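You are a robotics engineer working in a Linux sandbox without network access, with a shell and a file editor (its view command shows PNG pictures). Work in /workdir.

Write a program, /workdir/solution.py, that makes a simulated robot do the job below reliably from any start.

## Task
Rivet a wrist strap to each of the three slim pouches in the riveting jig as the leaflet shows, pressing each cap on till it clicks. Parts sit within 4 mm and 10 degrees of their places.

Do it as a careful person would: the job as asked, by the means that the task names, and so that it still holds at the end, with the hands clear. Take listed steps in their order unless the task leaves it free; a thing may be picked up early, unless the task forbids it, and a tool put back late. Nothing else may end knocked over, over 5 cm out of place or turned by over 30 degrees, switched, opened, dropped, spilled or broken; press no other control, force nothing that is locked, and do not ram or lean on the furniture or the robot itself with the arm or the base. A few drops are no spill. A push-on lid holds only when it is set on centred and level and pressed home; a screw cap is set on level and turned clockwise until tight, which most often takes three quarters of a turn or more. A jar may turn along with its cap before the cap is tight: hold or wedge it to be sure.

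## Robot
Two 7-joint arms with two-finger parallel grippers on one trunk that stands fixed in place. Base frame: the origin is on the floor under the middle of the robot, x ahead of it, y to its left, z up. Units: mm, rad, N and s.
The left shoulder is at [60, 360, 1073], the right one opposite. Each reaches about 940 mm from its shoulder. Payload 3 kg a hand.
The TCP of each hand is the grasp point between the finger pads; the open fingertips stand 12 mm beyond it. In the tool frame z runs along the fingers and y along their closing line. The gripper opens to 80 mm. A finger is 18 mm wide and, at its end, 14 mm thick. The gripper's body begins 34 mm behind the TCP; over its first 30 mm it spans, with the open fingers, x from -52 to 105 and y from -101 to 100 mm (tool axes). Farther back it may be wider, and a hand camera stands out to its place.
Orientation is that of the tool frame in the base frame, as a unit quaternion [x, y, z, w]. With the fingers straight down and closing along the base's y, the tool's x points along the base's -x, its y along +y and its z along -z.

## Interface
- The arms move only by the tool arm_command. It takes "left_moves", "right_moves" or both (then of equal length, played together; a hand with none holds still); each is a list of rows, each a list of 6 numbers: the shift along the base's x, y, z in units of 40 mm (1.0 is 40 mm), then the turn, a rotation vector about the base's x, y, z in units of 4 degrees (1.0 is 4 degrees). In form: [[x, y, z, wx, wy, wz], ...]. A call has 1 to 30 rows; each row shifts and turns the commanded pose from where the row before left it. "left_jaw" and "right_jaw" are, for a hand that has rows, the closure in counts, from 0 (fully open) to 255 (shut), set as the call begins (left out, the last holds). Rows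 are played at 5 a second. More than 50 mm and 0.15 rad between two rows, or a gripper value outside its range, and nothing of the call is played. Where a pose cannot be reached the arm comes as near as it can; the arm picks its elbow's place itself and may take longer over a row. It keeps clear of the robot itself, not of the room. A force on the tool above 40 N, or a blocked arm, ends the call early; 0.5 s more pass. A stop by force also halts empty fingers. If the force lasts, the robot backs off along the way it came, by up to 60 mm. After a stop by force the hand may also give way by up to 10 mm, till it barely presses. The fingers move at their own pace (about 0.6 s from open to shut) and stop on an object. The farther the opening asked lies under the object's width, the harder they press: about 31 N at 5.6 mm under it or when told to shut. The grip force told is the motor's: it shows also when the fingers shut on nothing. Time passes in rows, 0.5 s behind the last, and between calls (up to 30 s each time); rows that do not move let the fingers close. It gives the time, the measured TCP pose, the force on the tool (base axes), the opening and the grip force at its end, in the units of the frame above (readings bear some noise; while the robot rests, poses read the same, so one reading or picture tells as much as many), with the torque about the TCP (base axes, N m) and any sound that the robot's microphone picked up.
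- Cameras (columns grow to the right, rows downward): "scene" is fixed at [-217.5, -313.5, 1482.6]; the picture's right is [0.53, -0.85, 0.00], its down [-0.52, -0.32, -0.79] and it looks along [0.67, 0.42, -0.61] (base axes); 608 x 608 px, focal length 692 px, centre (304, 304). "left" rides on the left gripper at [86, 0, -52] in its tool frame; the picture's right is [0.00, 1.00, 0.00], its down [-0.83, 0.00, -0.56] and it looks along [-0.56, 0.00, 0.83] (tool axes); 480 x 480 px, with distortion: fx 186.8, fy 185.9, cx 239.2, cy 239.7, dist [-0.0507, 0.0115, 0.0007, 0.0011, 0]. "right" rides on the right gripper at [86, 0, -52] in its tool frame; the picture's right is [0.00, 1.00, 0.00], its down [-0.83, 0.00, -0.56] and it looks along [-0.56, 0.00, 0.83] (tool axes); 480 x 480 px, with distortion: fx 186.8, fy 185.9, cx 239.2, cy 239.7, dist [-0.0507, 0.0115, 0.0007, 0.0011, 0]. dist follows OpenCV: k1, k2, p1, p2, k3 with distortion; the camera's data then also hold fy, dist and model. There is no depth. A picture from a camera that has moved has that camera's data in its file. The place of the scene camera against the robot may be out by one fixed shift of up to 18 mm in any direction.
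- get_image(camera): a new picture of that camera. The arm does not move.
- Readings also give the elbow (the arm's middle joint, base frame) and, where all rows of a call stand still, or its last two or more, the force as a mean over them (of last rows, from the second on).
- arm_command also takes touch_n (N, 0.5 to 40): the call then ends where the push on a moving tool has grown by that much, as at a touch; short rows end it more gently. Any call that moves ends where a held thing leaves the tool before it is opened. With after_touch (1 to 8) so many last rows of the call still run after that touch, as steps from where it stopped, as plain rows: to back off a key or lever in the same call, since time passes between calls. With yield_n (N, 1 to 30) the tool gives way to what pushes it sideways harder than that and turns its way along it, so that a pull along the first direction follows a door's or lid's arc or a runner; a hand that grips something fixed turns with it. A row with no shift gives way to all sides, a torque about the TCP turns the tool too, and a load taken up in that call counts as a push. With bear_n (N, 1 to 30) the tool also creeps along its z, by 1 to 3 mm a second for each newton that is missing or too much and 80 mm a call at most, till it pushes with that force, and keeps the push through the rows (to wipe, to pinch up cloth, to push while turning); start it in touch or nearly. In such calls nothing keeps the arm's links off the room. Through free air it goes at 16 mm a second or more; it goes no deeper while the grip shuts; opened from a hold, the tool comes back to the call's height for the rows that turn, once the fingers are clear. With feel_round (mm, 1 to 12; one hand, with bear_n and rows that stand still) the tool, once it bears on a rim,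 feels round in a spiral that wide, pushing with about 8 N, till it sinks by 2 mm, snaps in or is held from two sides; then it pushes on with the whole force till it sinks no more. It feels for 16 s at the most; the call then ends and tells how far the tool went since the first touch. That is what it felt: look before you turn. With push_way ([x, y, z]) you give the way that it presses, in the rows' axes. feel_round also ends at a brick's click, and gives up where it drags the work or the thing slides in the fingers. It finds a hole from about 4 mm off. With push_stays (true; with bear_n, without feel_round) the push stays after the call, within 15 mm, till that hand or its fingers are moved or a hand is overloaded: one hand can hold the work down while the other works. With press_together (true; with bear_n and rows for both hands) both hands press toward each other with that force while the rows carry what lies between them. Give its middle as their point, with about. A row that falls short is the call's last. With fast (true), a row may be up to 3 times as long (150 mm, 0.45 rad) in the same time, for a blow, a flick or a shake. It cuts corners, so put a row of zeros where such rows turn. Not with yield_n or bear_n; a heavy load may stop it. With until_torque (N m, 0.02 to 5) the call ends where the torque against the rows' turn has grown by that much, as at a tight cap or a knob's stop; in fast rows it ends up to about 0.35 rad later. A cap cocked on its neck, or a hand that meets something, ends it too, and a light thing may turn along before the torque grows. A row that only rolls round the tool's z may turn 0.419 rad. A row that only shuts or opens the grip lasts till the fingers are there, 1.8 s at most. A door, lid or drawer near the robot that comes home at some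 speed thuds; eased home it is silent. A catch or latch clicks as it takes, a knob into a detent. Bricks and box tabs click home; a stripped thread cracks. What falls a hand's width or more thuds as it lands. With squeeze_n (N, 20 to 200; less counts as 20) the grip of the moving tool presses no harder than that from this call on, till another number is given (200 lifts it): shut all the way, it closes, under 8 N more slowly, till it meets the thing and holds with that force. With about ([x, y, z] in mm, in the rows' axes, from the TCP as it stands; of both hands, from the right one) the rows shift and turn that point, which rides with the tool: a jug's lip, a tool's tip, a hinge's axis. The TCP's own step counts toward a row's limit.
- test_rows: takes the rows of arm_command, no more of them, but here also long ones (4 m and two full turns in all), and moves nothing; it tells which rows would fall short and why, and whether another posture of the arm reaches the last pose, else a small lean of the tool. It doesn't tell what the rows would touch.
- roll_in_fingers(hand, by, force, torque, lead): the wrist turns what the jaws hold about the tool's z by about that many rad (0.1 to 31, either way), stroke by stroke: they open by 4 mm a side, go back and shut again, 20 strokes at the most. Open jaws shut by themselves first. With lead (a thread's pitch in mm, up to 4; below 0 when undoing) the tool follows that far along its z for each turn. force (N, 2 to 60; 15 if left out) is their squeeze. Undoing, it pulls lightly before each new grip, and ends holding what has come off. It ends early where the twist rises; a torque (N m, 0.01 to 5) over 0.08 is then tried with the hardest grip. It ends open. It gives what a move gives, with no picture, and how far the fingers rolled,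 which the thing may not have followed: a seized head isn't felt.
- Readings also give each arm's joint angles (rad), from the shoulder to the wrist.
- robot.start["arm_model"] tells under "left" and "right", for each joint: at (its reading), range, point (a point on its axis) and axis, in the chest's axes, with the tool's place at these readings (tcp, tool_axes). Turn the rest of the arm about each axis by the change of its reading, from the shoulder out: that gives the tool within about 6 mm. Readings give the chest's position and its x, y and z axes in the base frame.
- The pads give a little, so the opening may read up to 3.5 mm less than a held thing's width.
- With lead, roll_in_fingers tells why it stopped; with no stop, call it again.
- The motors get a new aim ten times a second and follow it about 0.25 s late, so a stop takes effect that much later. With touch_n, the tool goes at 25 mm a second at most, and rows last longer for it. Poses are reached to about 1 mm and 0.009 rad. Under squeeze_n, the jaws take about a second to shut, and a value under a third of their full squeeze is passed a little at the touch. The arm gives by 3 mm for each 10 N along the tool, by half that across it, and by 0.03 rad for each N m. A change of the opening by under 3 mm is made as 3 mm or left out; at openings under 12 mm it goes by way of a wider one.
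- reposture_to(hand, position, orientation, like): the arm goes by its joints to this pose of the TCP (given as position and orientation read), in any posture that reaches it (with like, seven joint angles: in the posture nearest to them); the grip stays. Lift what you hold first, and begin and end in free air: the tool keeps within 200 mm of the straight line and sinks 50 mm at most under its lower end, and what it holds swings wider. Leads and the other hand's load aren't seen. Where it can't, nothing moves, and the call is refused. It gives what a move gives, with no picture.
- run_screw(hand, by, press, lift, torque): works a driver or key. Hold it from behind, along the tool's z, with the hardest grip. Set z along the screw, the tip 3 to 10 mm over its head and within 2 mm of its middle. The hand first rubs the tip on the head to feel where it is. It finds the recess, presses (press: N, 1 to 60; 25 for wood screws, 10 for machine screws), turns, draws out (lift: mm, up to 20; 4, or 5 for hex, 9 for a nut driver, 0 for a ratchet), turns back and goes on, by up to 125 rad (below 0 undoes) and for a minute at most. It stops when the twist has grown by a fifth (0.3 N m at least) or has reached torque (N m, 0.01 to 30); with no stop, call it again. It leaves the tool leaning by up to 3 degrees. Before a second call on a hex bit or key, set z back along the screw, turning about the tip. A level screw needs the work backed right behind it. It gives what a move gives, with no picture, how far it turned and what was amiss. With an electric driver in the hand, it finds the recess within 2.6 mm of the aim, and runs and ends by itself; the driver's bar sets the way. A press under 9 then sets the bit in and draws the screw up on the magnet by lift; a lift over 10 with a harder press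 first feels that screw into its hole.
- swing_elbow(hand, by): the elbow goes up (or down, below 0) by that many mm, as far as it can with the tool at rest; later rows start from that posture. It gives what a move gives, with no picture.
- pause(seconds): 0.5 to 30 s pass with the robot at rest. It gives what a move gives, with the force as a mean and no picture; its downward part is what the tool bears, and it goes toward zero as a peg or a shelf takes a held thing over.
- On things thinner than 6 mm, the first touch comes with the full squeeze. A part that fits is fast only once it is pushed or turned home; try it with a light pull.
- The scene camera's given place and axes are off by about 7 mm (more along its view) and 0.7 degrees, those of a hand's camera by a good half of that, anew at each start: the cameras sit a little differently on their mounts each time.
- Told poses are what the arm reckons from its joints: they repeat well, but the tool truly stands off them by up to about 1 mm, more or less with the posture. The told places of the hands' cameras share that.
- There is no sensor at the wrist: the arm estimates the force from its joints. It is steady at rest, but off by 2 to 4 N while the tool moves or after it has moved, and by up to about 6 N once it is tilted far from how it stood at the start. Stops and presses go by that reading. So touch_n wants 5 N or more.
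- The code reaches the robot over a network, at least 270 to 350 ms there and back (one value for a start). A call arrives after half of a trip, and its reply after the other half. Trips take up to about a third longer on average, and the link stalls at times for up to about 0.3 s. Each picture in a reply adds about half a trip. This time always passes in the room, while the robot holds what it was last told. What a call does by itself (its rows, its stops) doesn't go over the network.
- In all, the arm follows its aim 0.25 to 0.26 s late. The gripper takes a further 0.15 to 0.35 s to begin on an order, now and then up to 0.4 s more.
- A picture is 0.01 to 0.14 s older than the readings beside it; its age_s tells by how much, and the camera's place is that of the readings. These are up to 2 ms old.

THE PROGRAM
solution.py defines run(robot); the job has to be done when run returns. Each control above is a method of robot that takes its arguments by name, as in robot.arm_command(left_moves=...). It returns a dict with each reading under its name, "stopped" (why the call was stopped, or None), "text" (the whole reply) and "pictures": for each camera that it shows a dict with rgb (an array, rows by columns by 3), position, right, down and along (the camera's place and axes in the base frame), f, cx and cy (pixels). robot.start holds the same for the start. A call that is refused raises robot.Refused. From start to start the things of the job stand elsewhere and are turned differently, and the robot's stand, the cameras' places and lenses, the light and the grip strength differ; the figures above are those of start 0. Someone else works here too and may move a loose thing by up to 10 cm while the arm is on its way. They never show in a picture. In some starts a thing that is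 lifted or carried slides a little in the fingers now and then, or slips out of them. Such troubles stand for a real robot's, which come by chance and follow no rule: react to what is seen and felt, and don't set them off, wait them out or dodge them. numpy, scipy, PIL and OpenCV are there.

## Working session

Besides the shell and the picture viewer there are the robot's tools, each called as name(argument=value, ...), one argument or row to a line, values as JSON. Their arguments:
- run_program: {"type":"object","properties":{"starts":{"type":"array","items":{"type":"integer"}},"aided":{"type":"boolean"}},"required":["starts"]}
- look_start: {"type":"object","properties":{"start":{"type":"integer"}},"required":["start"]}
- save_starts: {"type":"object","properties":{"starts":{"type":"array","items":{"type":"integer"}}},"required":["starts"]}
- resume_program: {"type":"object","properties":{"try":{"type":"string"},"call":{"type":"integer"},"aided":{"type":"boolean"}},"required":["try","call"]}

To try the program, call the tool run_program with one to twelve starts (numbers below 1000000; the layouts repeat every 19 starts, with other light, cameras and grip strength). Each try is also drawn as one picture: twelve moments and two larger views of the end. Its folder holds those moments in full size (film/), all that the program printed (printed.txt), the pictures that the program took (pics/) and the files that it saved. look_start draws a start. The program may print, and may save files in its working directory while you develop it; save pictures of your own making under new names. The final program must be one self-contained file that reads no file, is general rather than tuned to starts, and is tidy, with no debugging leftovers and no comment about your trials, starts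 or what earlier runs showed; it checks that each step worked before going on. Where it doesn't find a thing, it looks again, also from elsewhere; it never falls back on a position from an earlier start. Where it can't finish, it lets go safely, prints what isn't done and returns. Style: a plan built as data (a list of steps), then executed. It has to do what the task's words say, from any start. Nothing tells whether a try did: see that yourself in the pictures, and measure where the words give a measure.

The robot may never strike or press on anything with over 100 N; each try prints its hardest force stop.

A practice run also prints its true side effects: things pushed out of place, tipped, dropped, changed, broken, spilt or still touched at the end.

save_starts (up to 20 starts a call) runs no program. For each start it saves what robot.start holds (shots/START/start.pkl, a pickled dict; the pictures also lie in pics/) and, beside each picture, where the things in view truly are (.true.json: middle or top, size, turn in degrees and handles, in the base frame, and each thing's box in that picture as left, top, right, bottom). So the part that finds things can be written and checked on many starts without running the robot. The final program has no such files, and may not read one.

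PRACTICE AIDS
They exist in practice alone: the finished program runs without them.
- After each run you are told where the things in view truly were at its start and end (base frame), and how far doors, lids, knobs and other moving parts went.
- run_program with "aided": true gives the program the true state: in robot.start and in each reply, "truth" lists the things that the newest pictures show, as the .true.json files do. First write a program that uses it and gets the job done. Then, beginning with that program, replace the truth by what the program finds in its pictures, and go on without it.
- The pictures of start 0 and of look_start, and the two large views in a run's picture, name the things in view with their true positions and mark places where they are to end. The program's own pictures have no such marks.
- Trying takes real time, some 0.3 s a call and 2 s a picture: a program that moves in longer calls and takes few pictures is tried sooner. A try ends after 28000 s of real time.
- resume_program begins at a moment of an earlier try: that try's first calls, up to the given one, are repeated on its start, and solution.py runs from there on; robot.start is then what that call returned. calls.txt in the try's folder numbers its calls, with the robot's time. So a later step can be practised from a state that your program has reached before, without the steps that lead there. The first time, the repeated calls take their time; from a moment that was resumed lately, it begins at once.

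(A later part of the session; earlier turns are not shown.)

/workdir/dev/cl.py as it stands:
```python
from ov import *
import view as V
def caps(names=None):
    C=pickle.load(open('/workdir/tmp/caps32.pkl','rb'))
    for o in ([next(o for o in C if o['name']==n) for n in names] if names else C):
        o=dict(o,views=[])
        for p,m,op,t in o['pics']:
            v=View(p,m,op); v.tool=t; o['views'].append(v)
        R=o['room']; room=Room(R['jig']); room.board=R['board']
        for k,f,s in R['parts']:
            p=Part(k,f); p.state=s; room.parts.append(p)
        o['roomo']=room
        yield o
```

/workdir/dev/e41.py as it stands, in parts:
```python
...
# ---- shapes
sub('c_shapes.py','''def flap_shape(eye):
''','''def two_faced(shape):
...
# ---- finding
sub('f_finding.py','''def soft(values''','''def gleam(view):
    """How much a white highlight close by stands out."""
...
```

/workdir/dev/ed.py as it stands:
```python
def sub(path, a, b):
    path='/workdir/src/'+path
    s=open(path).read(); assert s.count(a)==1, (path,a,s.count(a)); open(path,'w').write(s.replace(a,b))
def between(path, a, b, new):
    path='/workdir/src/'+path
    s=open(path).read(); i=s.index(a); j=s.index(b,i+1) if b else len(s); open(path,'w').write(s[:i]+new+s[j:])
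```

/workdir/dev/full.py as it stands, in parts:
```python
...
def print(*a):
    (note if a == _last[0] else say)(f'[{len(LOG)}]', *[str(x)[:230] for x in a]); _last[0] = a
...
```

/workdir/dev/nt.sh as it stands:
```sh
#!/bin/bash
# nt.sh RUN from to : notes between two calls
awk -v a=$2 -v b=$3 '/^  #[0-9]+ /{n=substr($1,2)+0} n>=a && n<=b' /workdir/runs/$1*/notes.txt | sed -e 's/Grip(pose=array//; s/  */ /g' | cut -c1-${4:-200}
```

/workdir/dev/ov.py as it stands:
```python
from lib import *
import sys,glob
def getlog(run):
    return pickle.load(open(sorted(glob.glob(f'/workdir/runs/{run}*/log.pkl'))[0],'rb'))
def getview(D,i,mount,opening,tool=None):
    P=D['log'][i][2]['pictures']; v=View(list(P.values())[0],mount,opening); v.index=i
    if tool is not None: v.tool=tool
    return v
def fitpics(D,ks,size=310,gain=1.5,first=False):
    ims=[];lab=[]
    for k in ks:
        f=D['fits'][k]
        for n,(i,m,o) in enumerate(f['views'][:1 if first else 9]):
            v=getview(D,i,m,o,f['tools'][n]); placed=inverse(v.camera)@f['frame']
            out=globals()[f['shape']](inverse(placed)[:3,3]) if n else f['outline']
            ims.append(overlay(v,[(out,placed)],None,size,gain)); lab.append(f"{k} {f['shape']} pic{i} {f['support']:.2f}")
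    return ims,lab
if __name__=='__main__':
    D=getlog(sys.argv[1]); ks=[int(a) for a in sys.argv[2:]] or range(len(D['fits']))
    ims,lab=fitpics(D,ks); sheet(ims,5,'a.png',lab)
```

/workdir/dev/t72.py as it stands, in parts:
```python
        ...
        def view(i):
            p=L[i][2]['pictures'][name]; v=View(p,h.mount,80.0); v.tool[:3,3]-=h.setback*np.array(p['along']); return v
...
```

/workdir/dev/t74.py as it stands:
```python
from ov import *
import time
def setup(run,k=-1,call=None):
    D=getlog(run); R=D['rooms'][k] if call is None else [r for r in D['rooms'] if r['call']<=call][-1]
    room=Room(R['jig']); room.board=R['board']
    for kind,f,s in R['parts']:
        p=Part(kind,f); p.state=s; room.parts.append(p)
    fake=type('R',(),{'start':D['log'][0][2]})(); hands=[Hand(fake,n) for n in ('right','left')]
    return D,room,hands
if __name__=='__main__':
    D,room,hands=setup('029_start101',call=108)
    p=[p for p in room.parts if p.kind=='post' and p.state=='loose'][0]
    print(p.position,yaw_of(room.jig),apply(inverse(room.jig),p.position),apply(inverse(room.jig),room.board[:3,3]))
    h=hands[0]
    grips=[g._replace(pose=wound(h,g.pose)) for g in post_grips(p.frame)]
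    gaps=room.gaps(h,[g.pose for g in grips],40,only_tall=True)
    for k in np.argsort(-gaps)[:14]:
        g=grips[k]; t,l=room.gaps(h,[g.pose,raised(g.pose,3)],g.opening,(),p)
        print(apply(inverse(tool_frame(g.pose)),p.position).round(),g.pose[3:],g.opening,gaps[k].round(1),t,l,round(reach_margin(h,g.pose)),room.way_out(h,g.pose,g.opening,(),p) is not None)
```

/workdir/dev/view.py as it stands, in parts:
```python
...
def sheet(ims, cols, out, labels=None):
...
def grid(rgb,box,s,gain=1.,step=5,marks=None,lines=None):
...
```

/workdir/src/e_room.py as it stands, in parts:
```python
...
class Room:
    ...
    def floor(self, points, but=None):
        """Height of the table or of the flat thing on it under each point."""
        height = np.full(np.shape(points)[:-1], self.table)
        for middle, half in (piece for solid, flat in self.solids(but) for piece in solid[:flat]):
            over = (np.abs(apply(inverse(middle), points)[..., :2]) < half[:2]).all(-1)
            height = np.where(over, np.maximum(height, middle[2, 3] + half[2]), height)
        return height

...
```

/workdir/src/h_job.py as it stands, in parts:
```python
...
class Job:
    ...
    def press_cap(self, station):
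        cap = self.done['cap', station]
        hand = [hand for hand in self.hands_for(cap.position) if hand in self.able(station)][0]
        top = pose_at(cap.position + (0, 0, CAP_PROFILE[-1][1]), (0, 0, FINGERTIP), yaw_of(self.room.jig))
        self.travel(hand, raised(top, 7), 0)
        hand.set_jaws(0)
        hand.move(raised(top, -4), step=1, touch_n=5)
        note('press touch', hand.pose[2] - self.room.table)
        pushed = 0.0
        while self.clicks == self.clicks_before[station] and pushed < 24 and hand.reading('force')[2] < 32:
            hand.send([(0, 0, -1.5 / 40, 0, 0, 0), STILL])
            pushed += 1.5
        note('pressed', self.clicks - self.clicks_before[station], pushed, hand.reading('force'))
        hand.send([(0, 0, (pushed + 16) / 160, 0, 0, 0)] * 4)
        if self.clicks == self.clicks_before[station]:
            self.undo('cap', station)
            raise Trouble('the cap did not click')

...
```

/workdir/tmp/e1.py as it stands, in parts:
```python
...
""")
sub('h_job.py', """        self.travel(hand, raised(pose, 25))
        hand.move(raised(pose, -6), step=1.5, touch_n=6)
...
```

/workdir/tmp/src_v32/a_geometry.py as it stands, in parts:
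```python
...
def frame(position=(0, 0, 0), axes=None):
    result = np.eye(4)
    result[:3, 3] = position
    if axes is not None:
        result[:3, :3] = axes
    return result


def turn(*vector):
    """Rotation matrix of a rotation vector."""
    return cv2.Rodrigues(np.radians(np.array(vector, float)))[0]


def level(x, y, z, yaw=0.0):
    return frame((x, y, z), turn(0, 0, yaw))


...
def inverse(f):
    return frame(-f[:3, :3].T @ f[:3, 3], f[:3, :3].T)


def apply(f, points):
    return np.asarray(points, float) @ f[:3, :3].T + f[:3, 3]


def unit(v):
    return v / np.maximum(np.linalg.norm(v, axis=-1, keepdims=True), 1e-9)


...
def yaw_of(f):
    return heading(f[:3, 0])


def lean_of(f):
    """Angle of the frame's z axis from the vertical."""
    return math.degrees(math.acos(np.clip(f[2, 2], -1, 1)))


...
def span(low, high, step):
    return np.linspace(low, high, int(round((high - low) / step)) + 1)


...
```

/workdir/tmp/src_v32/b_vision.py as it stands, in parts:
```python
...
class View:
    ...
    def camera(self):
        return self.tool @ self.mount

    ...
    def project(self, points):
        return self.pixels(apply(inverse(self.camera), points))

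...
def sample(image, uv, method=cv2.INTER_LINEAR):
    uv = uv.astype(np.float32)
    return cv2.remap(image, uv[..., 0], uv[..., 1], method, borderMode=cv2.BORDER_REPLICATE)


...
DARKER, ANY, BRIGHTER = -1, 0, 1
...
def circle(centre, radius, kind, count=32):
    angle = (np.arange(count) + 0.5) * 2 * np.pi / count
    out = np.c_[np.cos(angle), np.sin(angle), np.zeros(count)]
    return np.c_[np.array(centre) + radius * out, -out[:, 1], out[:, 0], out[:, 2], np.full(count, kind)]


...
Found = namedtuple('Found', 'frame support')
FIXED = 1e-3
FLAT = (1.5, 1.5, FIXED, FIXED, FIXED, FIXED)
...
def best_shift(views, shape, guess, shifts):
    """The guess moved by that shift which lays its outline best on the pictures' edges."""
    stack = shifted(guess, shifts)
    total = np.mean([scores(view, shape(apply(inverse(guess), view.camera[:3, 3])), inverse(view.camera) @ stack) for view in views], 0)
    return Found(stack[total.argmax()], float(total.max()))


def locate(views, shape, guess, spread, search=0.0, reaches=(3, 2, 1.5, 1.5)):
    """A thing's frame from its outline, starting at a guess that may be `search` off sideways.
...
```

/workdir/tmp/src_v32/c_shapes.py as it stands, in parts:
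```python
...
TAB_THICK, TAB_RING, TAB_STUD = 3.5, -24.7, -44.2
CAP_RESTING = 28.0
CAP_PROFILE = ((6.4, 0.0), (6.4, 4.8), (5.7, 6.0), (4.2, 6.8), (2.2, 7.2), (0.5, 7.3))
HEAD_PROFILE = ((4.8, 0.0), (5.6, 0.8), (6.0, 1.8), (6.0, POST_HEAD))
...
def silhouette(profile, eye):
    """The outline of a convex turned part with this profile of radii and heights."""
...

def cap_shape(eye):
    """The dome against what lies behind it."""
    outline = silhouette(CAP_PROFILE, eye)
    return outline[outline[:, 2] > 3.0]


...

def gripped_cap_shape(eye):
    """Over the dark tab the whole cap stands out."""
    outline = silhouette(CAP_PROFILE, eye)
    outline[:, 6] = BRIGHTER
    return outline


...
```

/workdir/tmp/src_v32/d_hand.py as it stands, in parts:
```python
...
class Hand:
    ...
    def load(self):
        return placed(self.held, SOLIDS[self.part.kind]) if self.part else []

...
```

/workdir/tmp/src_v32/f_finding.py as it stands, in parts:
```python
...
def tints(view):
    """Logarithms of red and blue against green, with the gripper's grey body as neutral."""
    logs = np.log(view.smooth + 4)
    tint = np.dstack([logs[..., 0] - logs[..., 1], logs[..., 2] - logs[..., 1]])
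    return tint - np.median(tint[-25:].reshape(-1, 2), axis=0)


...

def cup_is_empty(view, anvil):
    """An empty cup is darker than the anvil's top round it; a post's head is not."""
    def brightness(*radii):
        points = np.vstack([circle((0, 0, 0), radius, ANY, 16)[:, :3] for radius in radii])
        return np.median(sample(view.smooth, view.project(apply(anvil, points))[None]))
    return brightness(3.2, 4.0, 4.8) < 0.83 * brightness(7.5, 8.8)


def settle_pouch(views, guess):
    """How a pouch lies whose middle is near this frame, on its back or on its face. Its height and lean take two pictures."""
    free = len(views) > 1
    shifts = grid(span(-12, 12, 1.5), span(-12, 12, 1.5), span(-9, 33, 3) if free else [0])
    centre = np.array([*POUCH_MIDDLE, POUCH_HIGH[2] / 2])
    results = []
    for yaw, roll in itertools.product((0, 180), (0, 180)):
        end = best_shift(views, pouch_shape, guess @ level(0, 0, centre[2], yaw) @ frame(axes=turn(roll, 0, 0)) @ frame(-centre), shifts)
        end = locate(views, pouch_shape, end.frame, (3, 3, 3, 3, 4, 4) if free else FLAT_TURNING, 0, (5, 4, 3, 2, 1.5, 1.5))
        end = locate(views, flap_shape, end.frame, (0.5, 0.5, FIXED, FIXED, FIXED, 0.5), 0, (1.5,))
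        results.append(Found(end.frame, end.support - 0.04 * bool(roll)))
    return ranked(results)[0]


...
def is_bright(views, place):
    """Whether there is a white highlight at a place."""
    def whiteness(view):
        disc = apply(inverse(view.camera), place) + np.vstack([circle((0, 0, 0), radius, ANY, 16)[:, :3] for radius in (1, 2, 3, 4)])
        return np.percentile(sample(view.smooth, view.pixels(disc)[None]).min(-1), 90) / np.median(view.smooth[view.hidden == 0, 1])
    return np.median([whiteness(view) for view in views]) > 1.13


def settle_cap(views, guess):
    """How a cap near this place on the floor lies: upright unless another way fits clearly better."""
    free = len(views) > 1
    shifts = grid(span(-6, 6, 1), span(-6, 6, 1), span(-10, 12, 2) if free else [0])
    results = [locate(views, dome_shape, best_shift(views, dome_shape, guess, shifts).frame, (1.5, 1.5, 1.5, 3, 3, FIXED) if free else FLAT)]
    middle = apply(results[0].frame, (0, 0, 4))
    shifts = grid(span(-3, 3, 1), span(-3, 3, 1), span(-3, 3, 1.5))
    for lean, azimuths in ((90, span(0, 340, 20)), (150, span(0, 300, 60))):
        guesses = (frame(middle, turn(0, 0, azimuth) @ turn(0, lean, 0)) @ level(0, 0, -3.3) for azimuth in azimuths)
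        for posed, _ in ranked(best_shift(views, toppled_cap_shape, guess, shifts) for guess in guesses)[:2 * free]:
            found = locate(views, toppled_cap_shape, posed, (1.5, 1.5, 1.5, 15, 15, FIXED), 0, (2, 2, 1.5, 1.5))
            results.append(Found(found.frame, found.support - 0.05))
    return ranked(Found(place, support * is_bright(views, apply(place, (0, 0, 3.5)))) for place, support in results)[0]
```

```bash
cd /workdir/dev; cat > t90.py <<'E'
from t74 import *
D,room,hands=setup('032_start86',call=70)
for t in D['log'][0][2]['truth']:
    if 'post' in t['name']: print(t)
ims=[]
def V_(i):
    for f in D['fits']:
        for n,(j,m,o) in enumerate(f['views']):
            if j==i: return getview(D,i,m,o,f['tools'][n])
import view as V
for i in (68,46,44,39):
    v=V_(i); u=v.project(np.array([714,-165,752.])); b=(int(u[0]-30),int(u[1]-30),int(u[0]+30),int(u[1]+30))
    ims.append(V.grid(v.rgb,b,5,1.5,0,[])); print(i,v.camera[:3,3])
sheet(ims,4,'a.png',['68','46','44','39'])
E
python t90.py; ls *.png ../tmp/a.png 2>/dev/null
```

```text
{'name': 'rivet post', 'centre': [417.0, -228.0, 747.0], 'size': [12.0, 12.0, 15.0], 'yaw': 27.0, 'tilt': 0, 'foot_top_z': [740.0, 755.0]}
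{'name': 'rivet post', 'centre': [550.0, -16.0, 747.0], 'size': [12.0, 12.0, 15.0], 'yaw': 148.0, 'tilt': 0, 'foot_top_z': [740.0, 755.0]}
{'name': 'rivet post', 'centre': [712.0, -163.0, 756.0], 'size': [12.0, 12.0, 15.0], 'yaw': -92.0, 'tilt': 0, 'foot_top_z': [749.0, 764.0]}
68 [ 607.15 -200.92  848.39]
46 [562.34 -90.83 914.78]
44 [ 562.84 -241.63  915.48]
39 [386.96 -72.   910.52]
../tmp/a.png
```

View /workdir/tmp/a.png

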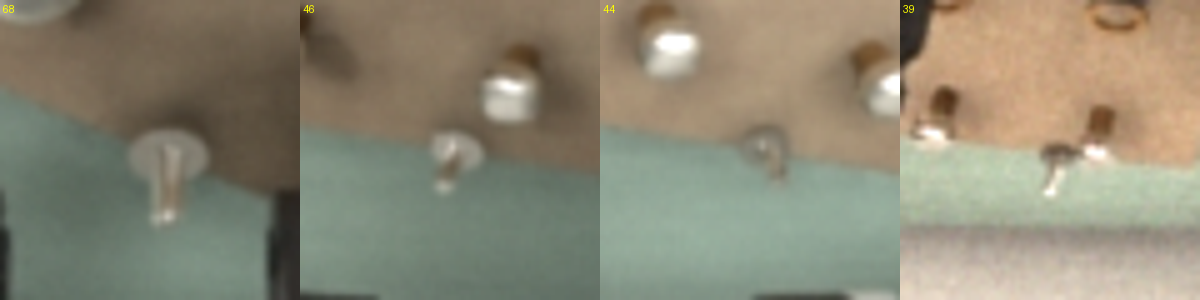

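```bash
cd /workdir && ls dev | grep -v '^t[0-9]' | tr '\n' ' '; cat dev/inject.py; for s in 108 85 86 83 89 88 92 91 76 81 101 104; do echo "-- $s"; grep "INJECTED" runs/032_start$s/notes.txt | sed 's/INJECTED//; s/\.0//g' | cut -c1-110; done
```

```text
base.py cal4.pkl cl.py data.py dl.py dv.py dv2.py e1.py e2.py e3.py e30.py e31.py e32.py e33.py e4.py e40.py e41.py ed.py ed24.py ed25.py ed26.py ed27.py flip.py full.py geo.py inject.py lay.py lib.py mk.sh mkcaps.py mkcaps2.py mkdrops.py mkset.py nt.sh ov.py rec.py s1.py s2.py sv.py tr.py tr2.py view.py x1.py x2.py x3.py x4.py xc.py # development only: lets a carried part go now and then, to exercise the recovery
import zlib
CHANCE = {'post': 0.1, 'pouch': 0.4, 'tab': 0.5, 'cap': 0.6}
_take, _send = Hand.take, Hand.send
_state = {'rng': None, 'left': None, 'count': Counter()}
def take(self, part, grip, centre):
    _take(self, part, grip, centre)
    if _state['rng'] is None:
        _state['rng'] = np.random.default_rng(zlib.crc32(np.asarray(self.robot.start['pictures']['scene']['rgb']).tobytes()))
    rng = _state['rng']
    _state['left'] = int(rng.integers(2, 26)) if rng.random() < CHANCE[part.kind] and _state['count'][part.kind] < 2 and not getattr(part, 'fell', 0) and grip.grade == 0 else None
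def send(self, rows, opening=None, **options):
    if self.part and _state['left'] is not None and np.abs(rows).max() > 0.1 and options.get('touch_n', 10) == 10:
        k = _state['left']
        if k < len(rows):
            _state['left'] = None; _state['count'][self.part.kind] += 1
            if k: _send(self, rows[:k], opening, **options)
            if self.part.kind == 'cap' and _state['rng'].random() < 0.5 and self.pose[0] < ROOMS[-1]['jig'][0, 3] + 10:
                axis = self.tool[:3, 1]
                _send(self, [(0, 0, 0.1, *(axis * 1.8))] * 6)
                rows = [STILL] * 30
            shut = 0 if self.part.kind == 'post' else self.grip.width - FIRM
            _send(self, (list(rows[k:k + 3]) + [STILL] * 3)[:4], self.grip.width + 9)
            _send(self, [STILL] * 3, shut)
            here = self.pose
            ROOMS.append(snapshot(JOB[0]))
            near = sorted((t for t in self.robot.truth or [] if self.part.kind in t['name'] and 'size' in t), key=lambda t: apart(t['centre'], here))
            say(f'[{len(LOG)}] INJECTED', self.part.kind, here[:3].round().tolist(), [(t['centre'], t['yaw'], t['tilt']) for t in near[:1]])
            return 'the held thing left the tool'
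        _state['left'] -= len(rows)
    return _send(self, rows, opening, **options)
Hand.take, Hand.send = take, send
-- 108
[136]  pouch [542, 77, 795] [([549, 76, 761], -179, 0)]
[242]  cap [514, -45, 797] [([561, -122, 744], -138, 0)]
[302]  cap [505, -6, 798] [([519, -74, 754], 132, 180)]
-- 85
[177]  pouch [597, 266, 795] [([613, 296, 751], 178, 0)]
[215]  pouch [627, 30, 782] [([632, 30, 761], 180, 0)]
[253]  tab [552, 56, 815] [([524, 16, 768], 175, 23)]
[289]  tab [467, 5, 802] [([465, 27, 746], 93, 5)]
[401]  cap [483, -165, 794] [([469, -205, 765], -21, 0)]
[434]  cap [555, 57, 799] [([543, 57, 754], -161, 180)]
-- 86
[233]  tab [531, 48, 816] [([516, 18, 753], 175, 1)]
[256]  tab [519, 145, 817] [([500, 138, 753], 178, 1)]
[297]  cap [496, 196, 903] [([410, 243, 746], -167, 102)]
[554]  cap [563, -59, 821] [([505, -23, 744], -48, 180)]
-- 83
[129]  pouch [512, 224, 797] [([522, 252, 751], -178, 0)]
[150]  pouch [475, 318, 796] [([464, 341, 751], 153, 0)]
[249]  tab [470, -51, 815] [([452, -59, 753], 179, 1)]
[456]  cap [485, 64, 823] [([476, 68, 773], -86, 30)]
[509]  cap [475, 160, 801] [([457, 135, 754], 12, 180)]
-- 89
[73]  post [468, 26, 796] [([451, -15, 757], -49, 0)]
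[176]  pouch [498, 345, 796] [([499, 379, 751], 174, 0)]
[225]  pouch [537, 424, 796] [([539, 440, 751], 115, 0)]
[290]  tab [469, -50, 815] [([453, -59, 753], 180, 1)]
[523]  cap [522, -5, 821] [([443, -2, 754], -101, 180)]
[551]  cap [446, -2, 817] [([371, 18, 744], -53, 0)]
-- 88
[125]  pouch [540, 303, 801] [([533, 320, 760], 180, 1)]
[316]  pouch [526, 130, 788] [([536, 129, 766], -180, 6)]
[387]  tab [450, 154, 815] [([423, 112, 770], -171, 4)]
[411]  tab [467, 310, 793] [([448, 294, 764], 179, 4)]
[476]  cap [491, 177, 797] [([484, 139, 768], -73, 23)]
[577]  cap [473, 216, 800] [([458, 188, 754], -60, 0)]
-- 92
[58]  post [476, 24, 797] [([482, -7, 756], 50, 0)]
[270]  pouch [420, 390, 795] [([411, 432, 751], -170, 0)]
[322]  tab [419, 214, 792] [([399, 213, 770], 179, 9)]
[494]  tab [403, 48, 815] [([374, 13, 753], -175, 3)]
[560]  cap [468, -46, 816] [([423, -45, 755], -143, 90)]
-- 91
[157]  pouch [464, 292, 796] [([482, 270, 761], 180, 0)]
[218]  pouch [479, 233, 796] [([485, 225, 774], 180, 14)]
[422]  cap [442, 163, 822] [([431, 165, 770], -117, 8)]
-- 76
[131]  pouch [453, 450, 795] [([472, 484, 751], 175, 0)]
[195]  pouch [465, 354, 799] [([455, 357, 785], 143, 21)]
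[368]  tab [408, 261, 815] [([383, 223, 753], -177, 1)]
[409]  tab [378, 254, 810] [([348, 231, 753], 135, 1)]
-- 81
[198]  pouch [478, 218, 788] [([485, 218, 765], -179, 6)]
[270]  pouch [466, 215, 795] [([483, 220, 761], 180, 0)]
[505]  tab [432, -56, 814] [([412, -87, 745], 179, 5)]
[526]  tab [420, 150, 816] [([401, 114, 771], -180, 9)]
-- 101
[213]  tab [467, 145, 797] [([448, 146, 764], -179, 5)]
[266]  tab [475, 13, 815] [([461, -25, 745], -179, 5)]
[356]  cap [562, -49, 794] [([584, -94, 753], -90, 0)]
[404]  cap [391, -474, 953] [([406, -459, 4], -89, 0)]
-- 104
[127]  pouch [630, 277, 794] [([633, 304, 751], -167, 1)]
[164]  pouch [641, 126, 796] [([646, 126, 766], 178, 5)]
[245]  tab [529, -114, 814] [([508, -112, 763], 175, 0)]
[270]  tab [571, 208, 793] [([547, 195, 764], 180, 4)]
[378]  cap [579, 74, 823] [([535, 97, 754], -127, 0)]
[417]  cap [570, 113, 799] [([557, 72, 754], -43, 0)]
```

```bash
cd /workdir && ls runs/032_start108; sed -n '300,303p' runs/032_start108/calls.txt | cut -c1-150; dev/nt.sh 032_start108 299 302 140; cat dev/mkcaps2.py | head -40
```

```text
calls.txt
film
film.png
log.pkl
notes.txt
pics
printed.txt
solution.py
300 543.8 s arm_command
301 545.7 s arm_command
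302 547.1 s arm_command
303 548.4 s arm_command
 #299 t=542.2 r [527.3, -60.1, 796.3] F [-0.5, -0.4, 1.1] w 12.0 
 #300 t=543.8 r [504.7, -6.2, 798.7] F [-1.5, -1.3, 0.6] w 21.1 {'right_jaw': 188} 
 #301 t=545.7 r [504.8, -6.2, 798.7] F [-1.7, -1.4, 0.6] w 6.2 {'right_jaw': 237} 
[302] INJECTED cap [505.0, -6.0, 798.0] [([519.0, -74.0, 754.0], 132.0, 180)]
 #302 t=547.1 r [504.8, -6.2, 798.8] F [-1.5, -1.3, 0.6] w 6.2 
[303] set a cap on the middle post: the cap slipped out of the fingers
== set a cap on the middle post (call 303)
from ov import *
import re
out=[]
for d in sorted(glob.glob('/workdir/runs/028*')+glob.glob('/workdir/runs/029_start108')+glob.glob('/workdir/runs/03*')):
    D=pickle.load(open(d+'/log.pkl','rb')); L=D['log']; last=None; n=0
    for l in open(d+'/notes.txt'):
        m=re.match(r'  fit(\d+) dome_shape',l)
        if m: last=int(m[1])
        m=re.match(r'examined cap \[(.*?)\] -> \[(.*?)\] (\S+) (\S+) (\S+)',l)
        if m and last is not None:
            f=D['fits'][last]; last=None
            guess=np.array(m[1].split(),float); pos=np.array(m[2].split(),float); sup=float(m[5])
            caps=[t for i,_,_ in f['views'] for t in L[i][2].get('truth') or [] if 'cap' in t['name'] and 'size' in t]
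            t=min(caps,key=lambda t:apart(t['centre'],pos),default=None)
            true=t if t and apart(t['centre'],pos)<12 else None
            if any(apart(o['guess'],guess)<3 and o['run']==d[-12:] for o in out): continue
            R=[r for r in D['rooms'] if r['call']<=f['views'][0][0]][-1]
            out.append(dict(run=d[-12:],guess=guess,pos=pos,lean=int(m[4]),sup=sup,true=true,room=R,pics=[(list(L[i][2]['pictures'].values())[0],mt,o,tl) for (i,mt,o),tl in zip(f['views'],f['tools'])]))
pickle.dump(out,open('/workdir/tmp/caps2.pkl','wb'))
print(len(out),sum(o['true'] is not None for o in out))
sel=[o for o in out if o['sup']>0.5 and not o['true']]+[o for o in out if o['true']][:14]
ims=[];lab=[]
for o in sel:
    for p,m,op,t in o['pics'][:2]:
        v=View(p,m,op); v.tool=t; u=v.project(o['pos']+(0,0,3)); r=22
        import view as V
        ims.append(V.grid(v.rgb,(int(u[0]-r),int(u[1]-r),int(u[0]+r),int(u[1]+r)),3,1.3,0,[])); lab.append(f"{out.index(o) if 0 else [k for k,q in enumerate(out) if q is o][0]} {'T' if o['true'] else 'F'} {o['sup']:.2f} {o['lean']}")
sheet(ims,10,'a.png',lab)
```

```bash
cd /workdir/dev && cat > t91.py <<'E'
from cl import *
def upturned_cap_shape(eye):
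    return np.vstack([circle((0, 0, 0), radius, kind, 24) * (1, -1, 1, 1, -1, 1, 1) for radius, kind in ((6.4, ANY), (2.2, DARKER))])
def shade(view, place, *radii):
    points = np.vstack([circle((0, 0, 0), radius, ANY, 16)[:, :3] for radius in radii])
    return np.median(sample(view.smooth, view.project(apply(place, points))[None]))
for o in caps():
    views=o['views']; g=o['guess']; g=g if np.ndim(g)==2 else level(*g)
    free=len(views)>1
    shifts = grid(span(-6, 6, 1), span(-6, 6, 1), span(-10, 12, 2) if free else [0])
    gs=g@frame((0,0,7.3),turn(180,0,0))
    f=locate(views,upturned_cap_shape,best_shift(views,upturned_cap_shape,gs,shifts).frame,(1.5,1.5,1.5,5,5,FIXED) if free else FLAT)
    r=[shade(v,f.frame,0.6,1.2)/shade(v,f.frame,3.6,4.4,5.2) for v in views]
    t=o['true']
    if (t and t['tilt']>100) or (f.support>0.55 and np.median(r)<0.95):
        print(o['name'],t and (t['centre'],t['tilt']),f.frame[:3,3].round(1),round(lean_of(f.frame)),round(f.support,2),np.round(r,2))
E
python t91.py
```

```text
Traceback (most recent call last):
  File "/workdir/dev/t91.py", line 14, in <module>
    t=o['true']
      ~^^^^^^^^
KeyError: 'true'
```

```bash
cd /workdir/dev && python -c "
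import pickle;C=pickle.load(open('/workdir/tmp/caps32.pkl','rb'));o=C[0];print({k:(v if k not in('pics','room') else '') for k,v in o.items()})"; grep -l caps32 *.py
```

```text
{'name': '101_371', 'truth': {'name': 'rivet cap', 'centre': [584.0, -94.0, 753.0], 'size': [13.0, 13.0, 7.0], 'yaw': -90.0, 'tilt': 0, 'foot_top_z': [749.0, 756.0]}, 'guess': array([[ 9.99999687e-01, -7.91789538e-04,  0.00000000e+00,
         5.82358760e+02],
       [ 7.91789538e-04,  9.99999687e-01,  0.00000000e+00,
        -9.47524448e+01],
       [ 0.00000000e+00,  0.00000000e+00,  1.00000000e+00,
         7.46783162e+02],
       [ 0.00000000e+00,  0.00000000e+00,  0.00000000e+00,
         1.00000000e+00]]), 'frame': array([[ 9.93255340e-01, -2.63354966e-03,  1.15917614e-01,
         5.82071139e+02],
       [-1.05571014e-03,  9.99495167e-01,  3.17536719e-02,
        -9.46820932e+01],
       [-1.15942720e-01, -3.16618796e-02,  9.92751133e-01,
         7.47654829e+02],
       [ 0.00000000e+00,  0.00000000e+00,  0.00000000e+00,
         1.00000000e+00]]), 'pics': '', 'room': ''}
cl.py
t86.py
```

```bash
cd /workdir/dev && sed -i "s/o\['true'\]/o['truth']/" t91.py && time python t91.py
```

```text
104_394 ([535.0, 97.0, 754.0], 0) [536.   96.9 754.3] 170 0.59 [0.95 0.94 0.78]
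108_322 ([519.0, -74.0, 754.0], 180) [518.5 -72.9 757.6] 178 0.82 [0.63 0.65 0.87]
108_443 ([362.0, 214.0, 744.0], 180) [362.1 214.2 747.7] 176 0.8 [0.48 0.54 0.42]
108_460 ([362.0, 214.0, 744.0], 180) [362.1 214.3 747.5] 177 0.83 [0.53 0.4  0.4 ]
108_508 ([362.0, 214.0, 744.0], 180) [362.  214.2 747.8] 177 0.74 [0.62 0.39 0.61]
108_604 ([362.0, 214.0, 744.0], 180) [362.  214.3 747.4] 177 0.93 [0.72 0.62 0.52]
108_689 ([362.0, 214.0, 744.0], 180) [362.1 214.1 748. ] 176 0.91 [0.46 0.43 0.33]
83_499 ([389.0, 9.0, 744.0], 180) [389.    8.6 748.2] 177 0.88 [0.57 0.59 0.6 ]
83_523 ([457.0, 135.0, 754.0], 180) [457.4 134.2 757.7] 179 0.85 [0.77 0.59 0.5 ]
83_544 ([451.0, 122.0, 754.0], 180) [451.  121.4 758.1] 180 0.92 [0.57 0.39 0.51]
83_632 ([464.0, 66.0, 771.0], 153) [462.1  66.  774.9] 156 0.89 [0.5  0.78 0.46]
83_649 ([369.0, 8.0, 744.0], 180) [369.5   8.  747.7] 177 0.88 [0.59 0.37 0.6 ]
83_663 ([369.0, 8.0, 744.0], 180) [369.5   7.9 747.9] 177 0.79 [0.68 0.56 0.6 ]
83_698 ([369.0, 8.0, 744.0], 180) [368.9   8.2 748.3] 178 0.79 [0.8  0.59 0.91]
85_389 ([447.0, -275.0, 744.0], 0) [ 448.3 -276.3  743.7] 167 0.58 [0.99 0.86 0.83]
85_424 ([469.0, -205.0, 765.0], 0) [ 470.  -205.7  765.7] 174 0.61 [0.84 0.81 0.74]
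85_448 ([543.0, 57.0, 754.0], 180) [543.3  56.1 758.1] 176 0.83 [0.67 0.78 0.6 ]
85_466 ([544.0, 69.0, 754.0], 180) [544.6  68.1 757.5] 178 0.91 [0.78 0.38 0.71]
85_586 ([464.0, -35.0, 744.0], 180) [463.7 -36.2 747.5] 177 0.65 [0.66 0.9  1.14]
85_601 ([464.0, -35.0, 744.0], 180) [463.5 -36.1 747.7] 177 0.79 [0.45 0.5  0.8 ]
85_645 ([464.0, -35.0, 744.0], 180) [463.8 -36.  747.6] 176 0.72 [0.7  0.81 0.77]
85_739 ([464.0, -35.0, 744.0], 180) [463.7 -35.9 747.8] 176 0.67 [0.43 0.95 1.15]
85_812 ([464.0, -35.0, 744.0], 180) [463.6 -36.2 747. ] 178 0.72 [0.66 0.5  1.17]
86_569 ([505.0, -23.0, 744.0], 180) [505.3 -22.9 747.9] 177 0.72 [0.68 0.74 0.72]
86_615 ([505.0, -23.0, 744.0], 180) [505.1 -22.7 748.1] 177 0.68 [0.65 0.38 0.57]
86_622 None [554.2 244.6 764.2] 167 0.56 [0.58 0.81 0.8 ]
86_697 ([505.0, -23.0, 744.0], 180) [505.3 -22.8 747.8] 177 0.59 [0.84 0.65 1.02]
86_722 None [526.2 254.  752.5] 176 0.57 [0.86 0.75 0.82]
88_490 ([484.0, 139.0, 768.0], 23) [490.9 144.  770.8] 173 0.57 [0.53 0.66 0.55]
89_538 ([443.0, -2.0, 754.0], 180) [443.3  -1.7 757.7] 177 0.77 [0.71 0.6  1.14]
91_439 ([431.0, 165.0, 770.0], 8) [430.8 165.5 771.7] 168 0.57 [0.91 0.86 0.86]
91_495 ([420.0, 165.0, 770.0], 0) [420.8 164.6 771.5] 171 0.59 [0.94 0.89 0.83]
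91_508 ([419.0, 165.0, 770.0], 0) [420.2 164.8 771.2] 171 0.55 [0.91 0.8  0.86]
91_737 ([264.0, 58.0, 744.0], 0) [265.1  57.7 743.5] 168 0.55 [0.84 0.94 0.88]
91_941 ([316.0, 115.0, 744.0], 0) [317.7 114.8 743.5] 165 0.59 [0.87 0.89 0.88]
real	0m15.128s
user	0m13.709s
sys	0m1.246s
```

```bash
cd /workdir/dev && cat > e50.py <<'E'
from ed import *
between('c_shapes.py','def cap_shape(eye):','def gripped_cap_shape(eye):','''def underside_shape(eye):
    """The cap's flat underside with the hole in it."""
    return np.vstack([circle((0, 0, 0), radius, kind, 24) * (1, -1, 1, 1, -1, 1, 1) for radius, kind in ((6.4, ANY), (2.2, DARKER))])


def toppled_cap_shape(eye):
    outline = silhouette(CAP_PROFILE, eye)
    return np.vstack([outline, underside_shape(eye)]) if unit(eye)[2] < -0.3 else outline


def cap_shape(eye):
    """From above, only the dome stands out against what lies behind it."""
    outline = toppled_cap_shape(eye)
    return outline[outline[:, 2] > 3.0] if unit(eye)[2] > 0.2 else outline


def dome_shape(eye):
    """The part of the cap that mirrors the ceiling; its wall mirrors the floor."""
    return silhouette(((6.15, 5.2), *CAP_PROFILE[2:]), eye)


''')
between('f_finding.py','def cup_is_empty(view, anvil):','def settle_pouch(','''def shading(view, place, inner, outer):
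    """The brightness on some circles round a place, as a share of that on others."""
    def brightness(radii):
        points = np.vstack([circle((0, 0, 0), radius, ANY, 16)[:, :3] for radius in radii])
        return np.median(sample(view.smooth, view.project(apply(place, points))[None]))
    return brightness(inner) / max(brightness(outer), 1)


def cup_is_empty(view, anvil):
    """An empty cup is darker than the anvil's top round it; a post's head is not."""
    return shading(view, anvil, (3.2, 4.0, 4.8), (7.5, 8.8)) < 0.83


''')
between('f_finding.py','def settle_cap(views, guess):',None,'''def settle_cap(views, guess):
    """How a cap near this place on the floor lies: on its dome if its dark hole shows from above,
    else upright, unless it fits clearly better on its side."""
    free = len(views) > 1
    shifts = grid(span(-6, 6, 1), span(-6, 6, 1), span(-10, 12, 2) if free else [0])
    upright, upturned = (locate(views, shape, best_shift(views, shape, start, shifts).frame, (1.5, 1.5, 1.5, lean, lean, FIXED) if free else FLAT)
                         for shape, start, lean in ((dome_shape, guess, 3), (underside_shape, guess @ frame((0, 0, CAP_TOP), turn(180, 0, 0)), 5)))
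    if upturned.support > 0.58 and min(shading(view, upturned.frame, (0.6, 1.2), (3.6, 4.4, 5.2)) for view in views) < 0.7:
        return upturned
    results, shifts = [upright], grid(span(-3, 3, 1), span(-3, 3, 1), span(-3, 3, 1.5))
    guesses = (frame(apply(upright.frame, (0, 0, 4)), turn(0, 0, azimuth) @ turn(0, 95, 0)) @ level(0, 0, -3.3) for azimuth in span(0, 340, 20))
    for posed, _ in ranked(best_shift(views, toppled_cap_shape, guess, shifts) for guess in guesses)[:3 * free]:
        found = locate(views, toppled_cap_shape, posed, (1.5, 1.5, 1.5, 15, 15, FIXED), 0, (2, 2, 1.5, 1.5))
        results.append(Found(found.frame, found.support - 0.05))
    return ranked(Found(place, support * is_bright(views, apply(place, (0, 0, 3.5)))) for place, support in results)[0]
''')
sub('c_shapes.py','CAP_RESTING = 28.0\nCAP_PROFILE = ((6.4, 0.0), (6.4, 4.8), (5.7, 6.0), (4.2, 6.8), (2.2, 7.2), (0.5, 7.3))','CAP_RESTING, CAP_TOP = 28.0, 7.3\nCAP_PROFILE = ((6.4, 0.0), (6.4, 4.8), (5.7, 6.0), (4.2, 6.8), (2.2, 7.2), (0.5, CAP_TOP))')
sub('h_job.py','CAP_PROFILE[-1][1]','CAP_TOP')
E
python e50.py; cat > t92.py <<'E'
from cl import *
ok=0
for o in caps():
    f=settle_cap(o['views'],o['guess']); t=o['truth']; c=apply(f.frame,(0,0,3.6))
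    good=t and f.support>=0.55 and np.linalg.norm(c-t['centre'])<2.5 and abs(lean_of(f.frame)-t['tilt'])<15
    ok+=bool(good)
    if (t and not good) or (not t and f.support>0.44): print(o['name'],t and (t['centre'],t['tilt']),c.round(1),round(lean_of(f.frame)),round(f.support,2),len(o['views']))
print(ok)
E
time python t92.py
```

```text
108_682 None [499.9  85.7 759.4] 109 0.49 3
108_707 None [472.1 157.3 759.7] 97 0.58 3
83_472 ([476.0, 68.0, 773.0], 30) [475.   66.6 772.3] 1 0.8 3
85_645 ([464.0, -35.0, 744.0], 180) [463.7 -35.9 745.7] 1 0.0 3
86_722 None [522.  256.5 761.1] 93 0.58 3
88_490 ([484.0, 139.0, 768.0], 23) [484.4 139.  767.9] 6 0.85 3
88_502 ([484.0, 138.0, 768.0], 22) [483.5 138.1 768.5] 5 0.83 3
88_514 ([484.0, 137.0, 768.0], 23) [483.7 137.6 768.2] 8 0.83 3
88_818 ([485.0, 137.0, 768.0], 24) [485.  137.5 767.9] 4 0.8 3
88_873 None [500.3 234.5 764.5] 88 0.52 3
88_906 ([484.0, 138.0, 768.0], 24) [484.1 137.9 768.1] 6 0.87 3
92_636 ([423.0, -45.0, 755.0], 90) [423.  -43.5 755.9] 88 0.52 3
45
real	1m6.819s
user	1m5.080s
sys	0m1.568s
```

```bash
cd /workdir/dev && cat > t93.py <<'E'
from cl import *
ims=[];lab=[]
for o in caps(['108_707','86_722','88_873','92_636','88_490','83_472']):
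    f=settle_cap(o['views'],o['guess'])
    print(o['name'],apply(inverse(o['roomo'].jig),f.frame[:3,3]).round(1))
    for v in o['views'][:2]:
        u=v.project(apply(f.frame,(0,0,3.6))); r=40
        ims.append(V.grid(v.rgb,(int(u[0]-r),int(u[1]-r),int(u[0]+r),int(u[1]+r)),2.5,1.5,0,[])); lab.append(o['name'])
sheet(ims,6,'a.png',lab)
E
python t93.py; cd ..; dev/nt.sh 032_start88 490 505 170 | grep -v "^ fit"
```

```text
108_707 [-39.6  90.3  20.1]
86_722 [-39.5  91.5  20.6]
88_873 [-12.   21.2  24.3]
92_636 [ -45.7 -255.8   15.7]
88_490 [-30.8 -76.5  24.3]
83_472 [-40.9   1.7  28.1]
 #491 t=927.7 l [481.6, 139.3, 794.2] F [-0.9, -2.8, 2.9] w 26.0 {'left_jaw': 172} 
 #493 t=930.1 l [478.1, 138.4, 780.9] F [-0.3, -2.2, 4.7] w 26.0 {'touch_n': 8} 
 #494 t=932.2 l [477.8, 138.5, 781.8] F [-0.6, -2.9, 6.5] w 6.0 {'left_jaw': 238} 
 #495 t=934.6 l [477.6, 138.5, 782.2] F [0.2, -3.1, 2.0] w 25.8 {'left_jaw': 172} 
 #496 t=935.7 l [478.3, 138.8, 791.8] F [-0.6, -1.4, 1.2] w 25.8 
 #497 t=937.0 l [553.5, 139.4, 820.0] F [-2.3, -1.4, 0.7] w 29.9 {'left_jaw': 159} 
 #499 t=939.7 l [492.8, 150.7, 819.9] F [0.5, -1.8, 1.0] w 29.9 {'left_jaw': 159} 
 #501 t=943.5 l [493.6, 127.0, 819.3] F [-1.4, -0.6, 1.1] w 29.9 {'left_jaw': 159} 
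examined cap [481.54 139.2 767.06] -> [483.84 138.11 764.9 ] 0 5 0.831111111111111
[503] set a cap on the left post: the fingers did not get the cap
== set a cap on the left post (call 503)
grip cap [483.84 138.11 767.06] left ([479.59, 137.36, 783.16, 10. , -15. ]), opening=28, width=11.7, grade=1)
 #503 t=947.2 l [480.3, 138.1, 794.5] F [0.5, -2.0, 0.5] w 26.9 {'left_jaw': 166} 
 #505 t=949.5 l [475.9, 135.6, 782.3] F [-1.7, -1.6, 2.2] w 26.9 {'touch_n': 8} 
```

View /workdir/tmp/a.png

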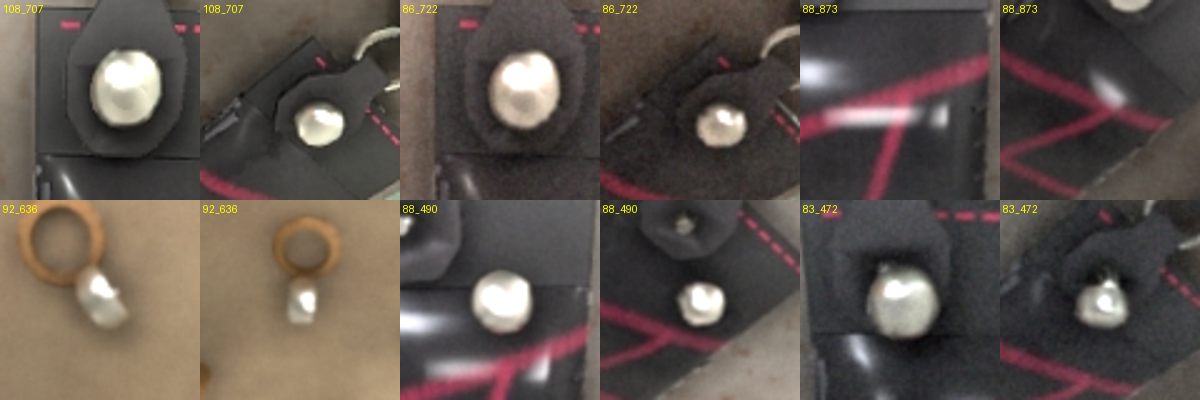

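```bash
cd /workdir/dev && cat > t94.py <<'E'
from t74 import *
import view as V
ims=[];lab=[]
for s in range(100,112):
    D=getlog(f'029_start{s}'); R=D['rooms'][5]; jig=R['jig']
    f=[f for f in D['fits'] if f['shape']=='board_shape'][0]
    i,m,o=f['views'][1]; v=getview(D,i,m,o,f['tools'][1])
    pts=apply(jig,[(-230,y,0) for y in range(-400,-80,20)])
    uv=v.project(pts)
    ims.append(V.grid(v.rgb,(90,0,390,200),0.66,1.3,0,[(a,b,(255,0,0)) for a,b in uv])); lab.append(f'{s} {jig[0,3]:.0f} {yaw_of(jig):.1f}')
    del D
sheet(ims,6,'a.png',lab)
E
python t94.py
```

```text
Traceback (most recent call last):
  File "/workdir/dev/t94.py", line 6, in <module>
    f=[f for f in D['fits'] if f['shape']=='board_shape'][0]
      ~~~~~~~~~~~~~~~~~~~~~~~~~~~~~~~~~~~~~~~~~~~~~~~~~~~^^^
IndexError: list index out of range
```

View /workdir/tmp/a.png

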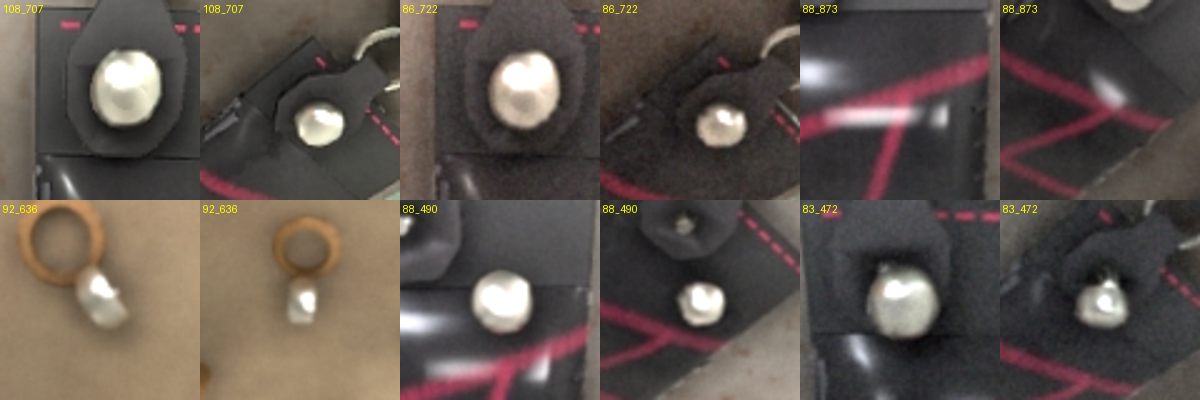

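```bash
cd /workdir/dev && sed -i 's/for s in range(100,112):/for s in [*range(100,104),*range(105,112)]:/' t94.py && python t94.py
```

```text
(no output)
```

View /workdir/tmp/a.png

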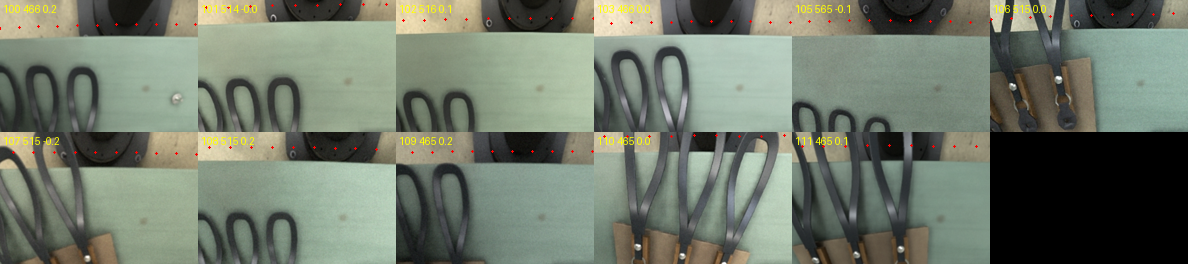

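```bash
cd /workdir/dev && cat > t94.py <<'E'
from t74 import *
for s in [*range(100,104),*range(105,112),76,81,83,85,88,89,91,92]:
    D=getlog(f'029_start{s}' if s>99 else f'032_start{s}'); R=D['rooms'][5]; jig=R['jig']
    f=[f for f in D['fits'] if f['shape']=='board_shape'][0]
    out=[]
    for k in (0,1,2):
        i,m,o=f['views'][k]; v=getview(D,i,m,o,f['tools'][k])
        y0=apply(inverse(jig),v.camera[:3,3])[1]
        xs=span(-260,-170,1); pts=apply(jig,grid(xs,span(y0-100,y0+100,5),[0])).reshape(len(xs),-1,3)
        t=sample(tints(v)[...,0].astype(np.float32),v.project(pts)); p=np.median(t,1)
        out.append(xs[3+np.argmax(p[:-6]-p[6:])])
    print(s,round(jig[0,3]),out,end=' | ')
    del D
E
python t94.py
```

```text
100 466 [np.float64(-220.0), np.float64(-221.0), np.float64(-222.0)] | 101 514 [np.float64(-220.0), np.float64(-221.0), np.float64(-221.0)] | 102 516 [np.float64(-221.0), np.float64(-221.0), np.float64(-221.0)] | 103 466 [np.float64(-220.0), np.float64(-221.0), np.float64(-220.0)] | 105 565 [np.float64(-219.0), np.float64(-219.0), np.float64(-219.0)] | 106 515 [np.float64(-220.0), np.float64(-220.0), np.float64(-219.0)] | 107 515 [np.float64(-219.0), np.float64(-219.0), np.float64(-220.0)] | 108 515 [np.float64(-220.0), np.float64(-220.0), np.float64(-222.0)] | 109 465 [np.float64(-221.0), np.float64(-221.0), np.float64(-223.0)] | 110 465 [np.float64(-219.0), np.float64(-221.0), np.float64(-221.0)] | 111 465 [np.float64(-221.0), np.float64(-220.0), np.float64(-219.0)] | 76 466 [np.float64(-219.0), np.float64(-221.0), np.float64(-220.0)] | 81 465 [np.float64(-221.0), np.float64(-222.0), np.float64(-220.0)] | 83 516 [np.float64(-221.0), np.float64(-222.0), np.float64(-220.0)] | 85 616 [np.float64(-221.0), np.float64(-221.0), np.float64(-220.0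)] | 88 515 [np.float64(-221.0), np.float64(-221.0), np.float64(-221.0)] | 89 516 [np.float64(-221.0), np.float64(-222.0), np.float64(-220.0)] | 91 466 [np.float64(-222.0), np.float64(-220.0), np.float64(-220.0)] | 92 466 [np.float64(-219.0), np.float64(-220.0), np.float64(-220.0)] | 
```

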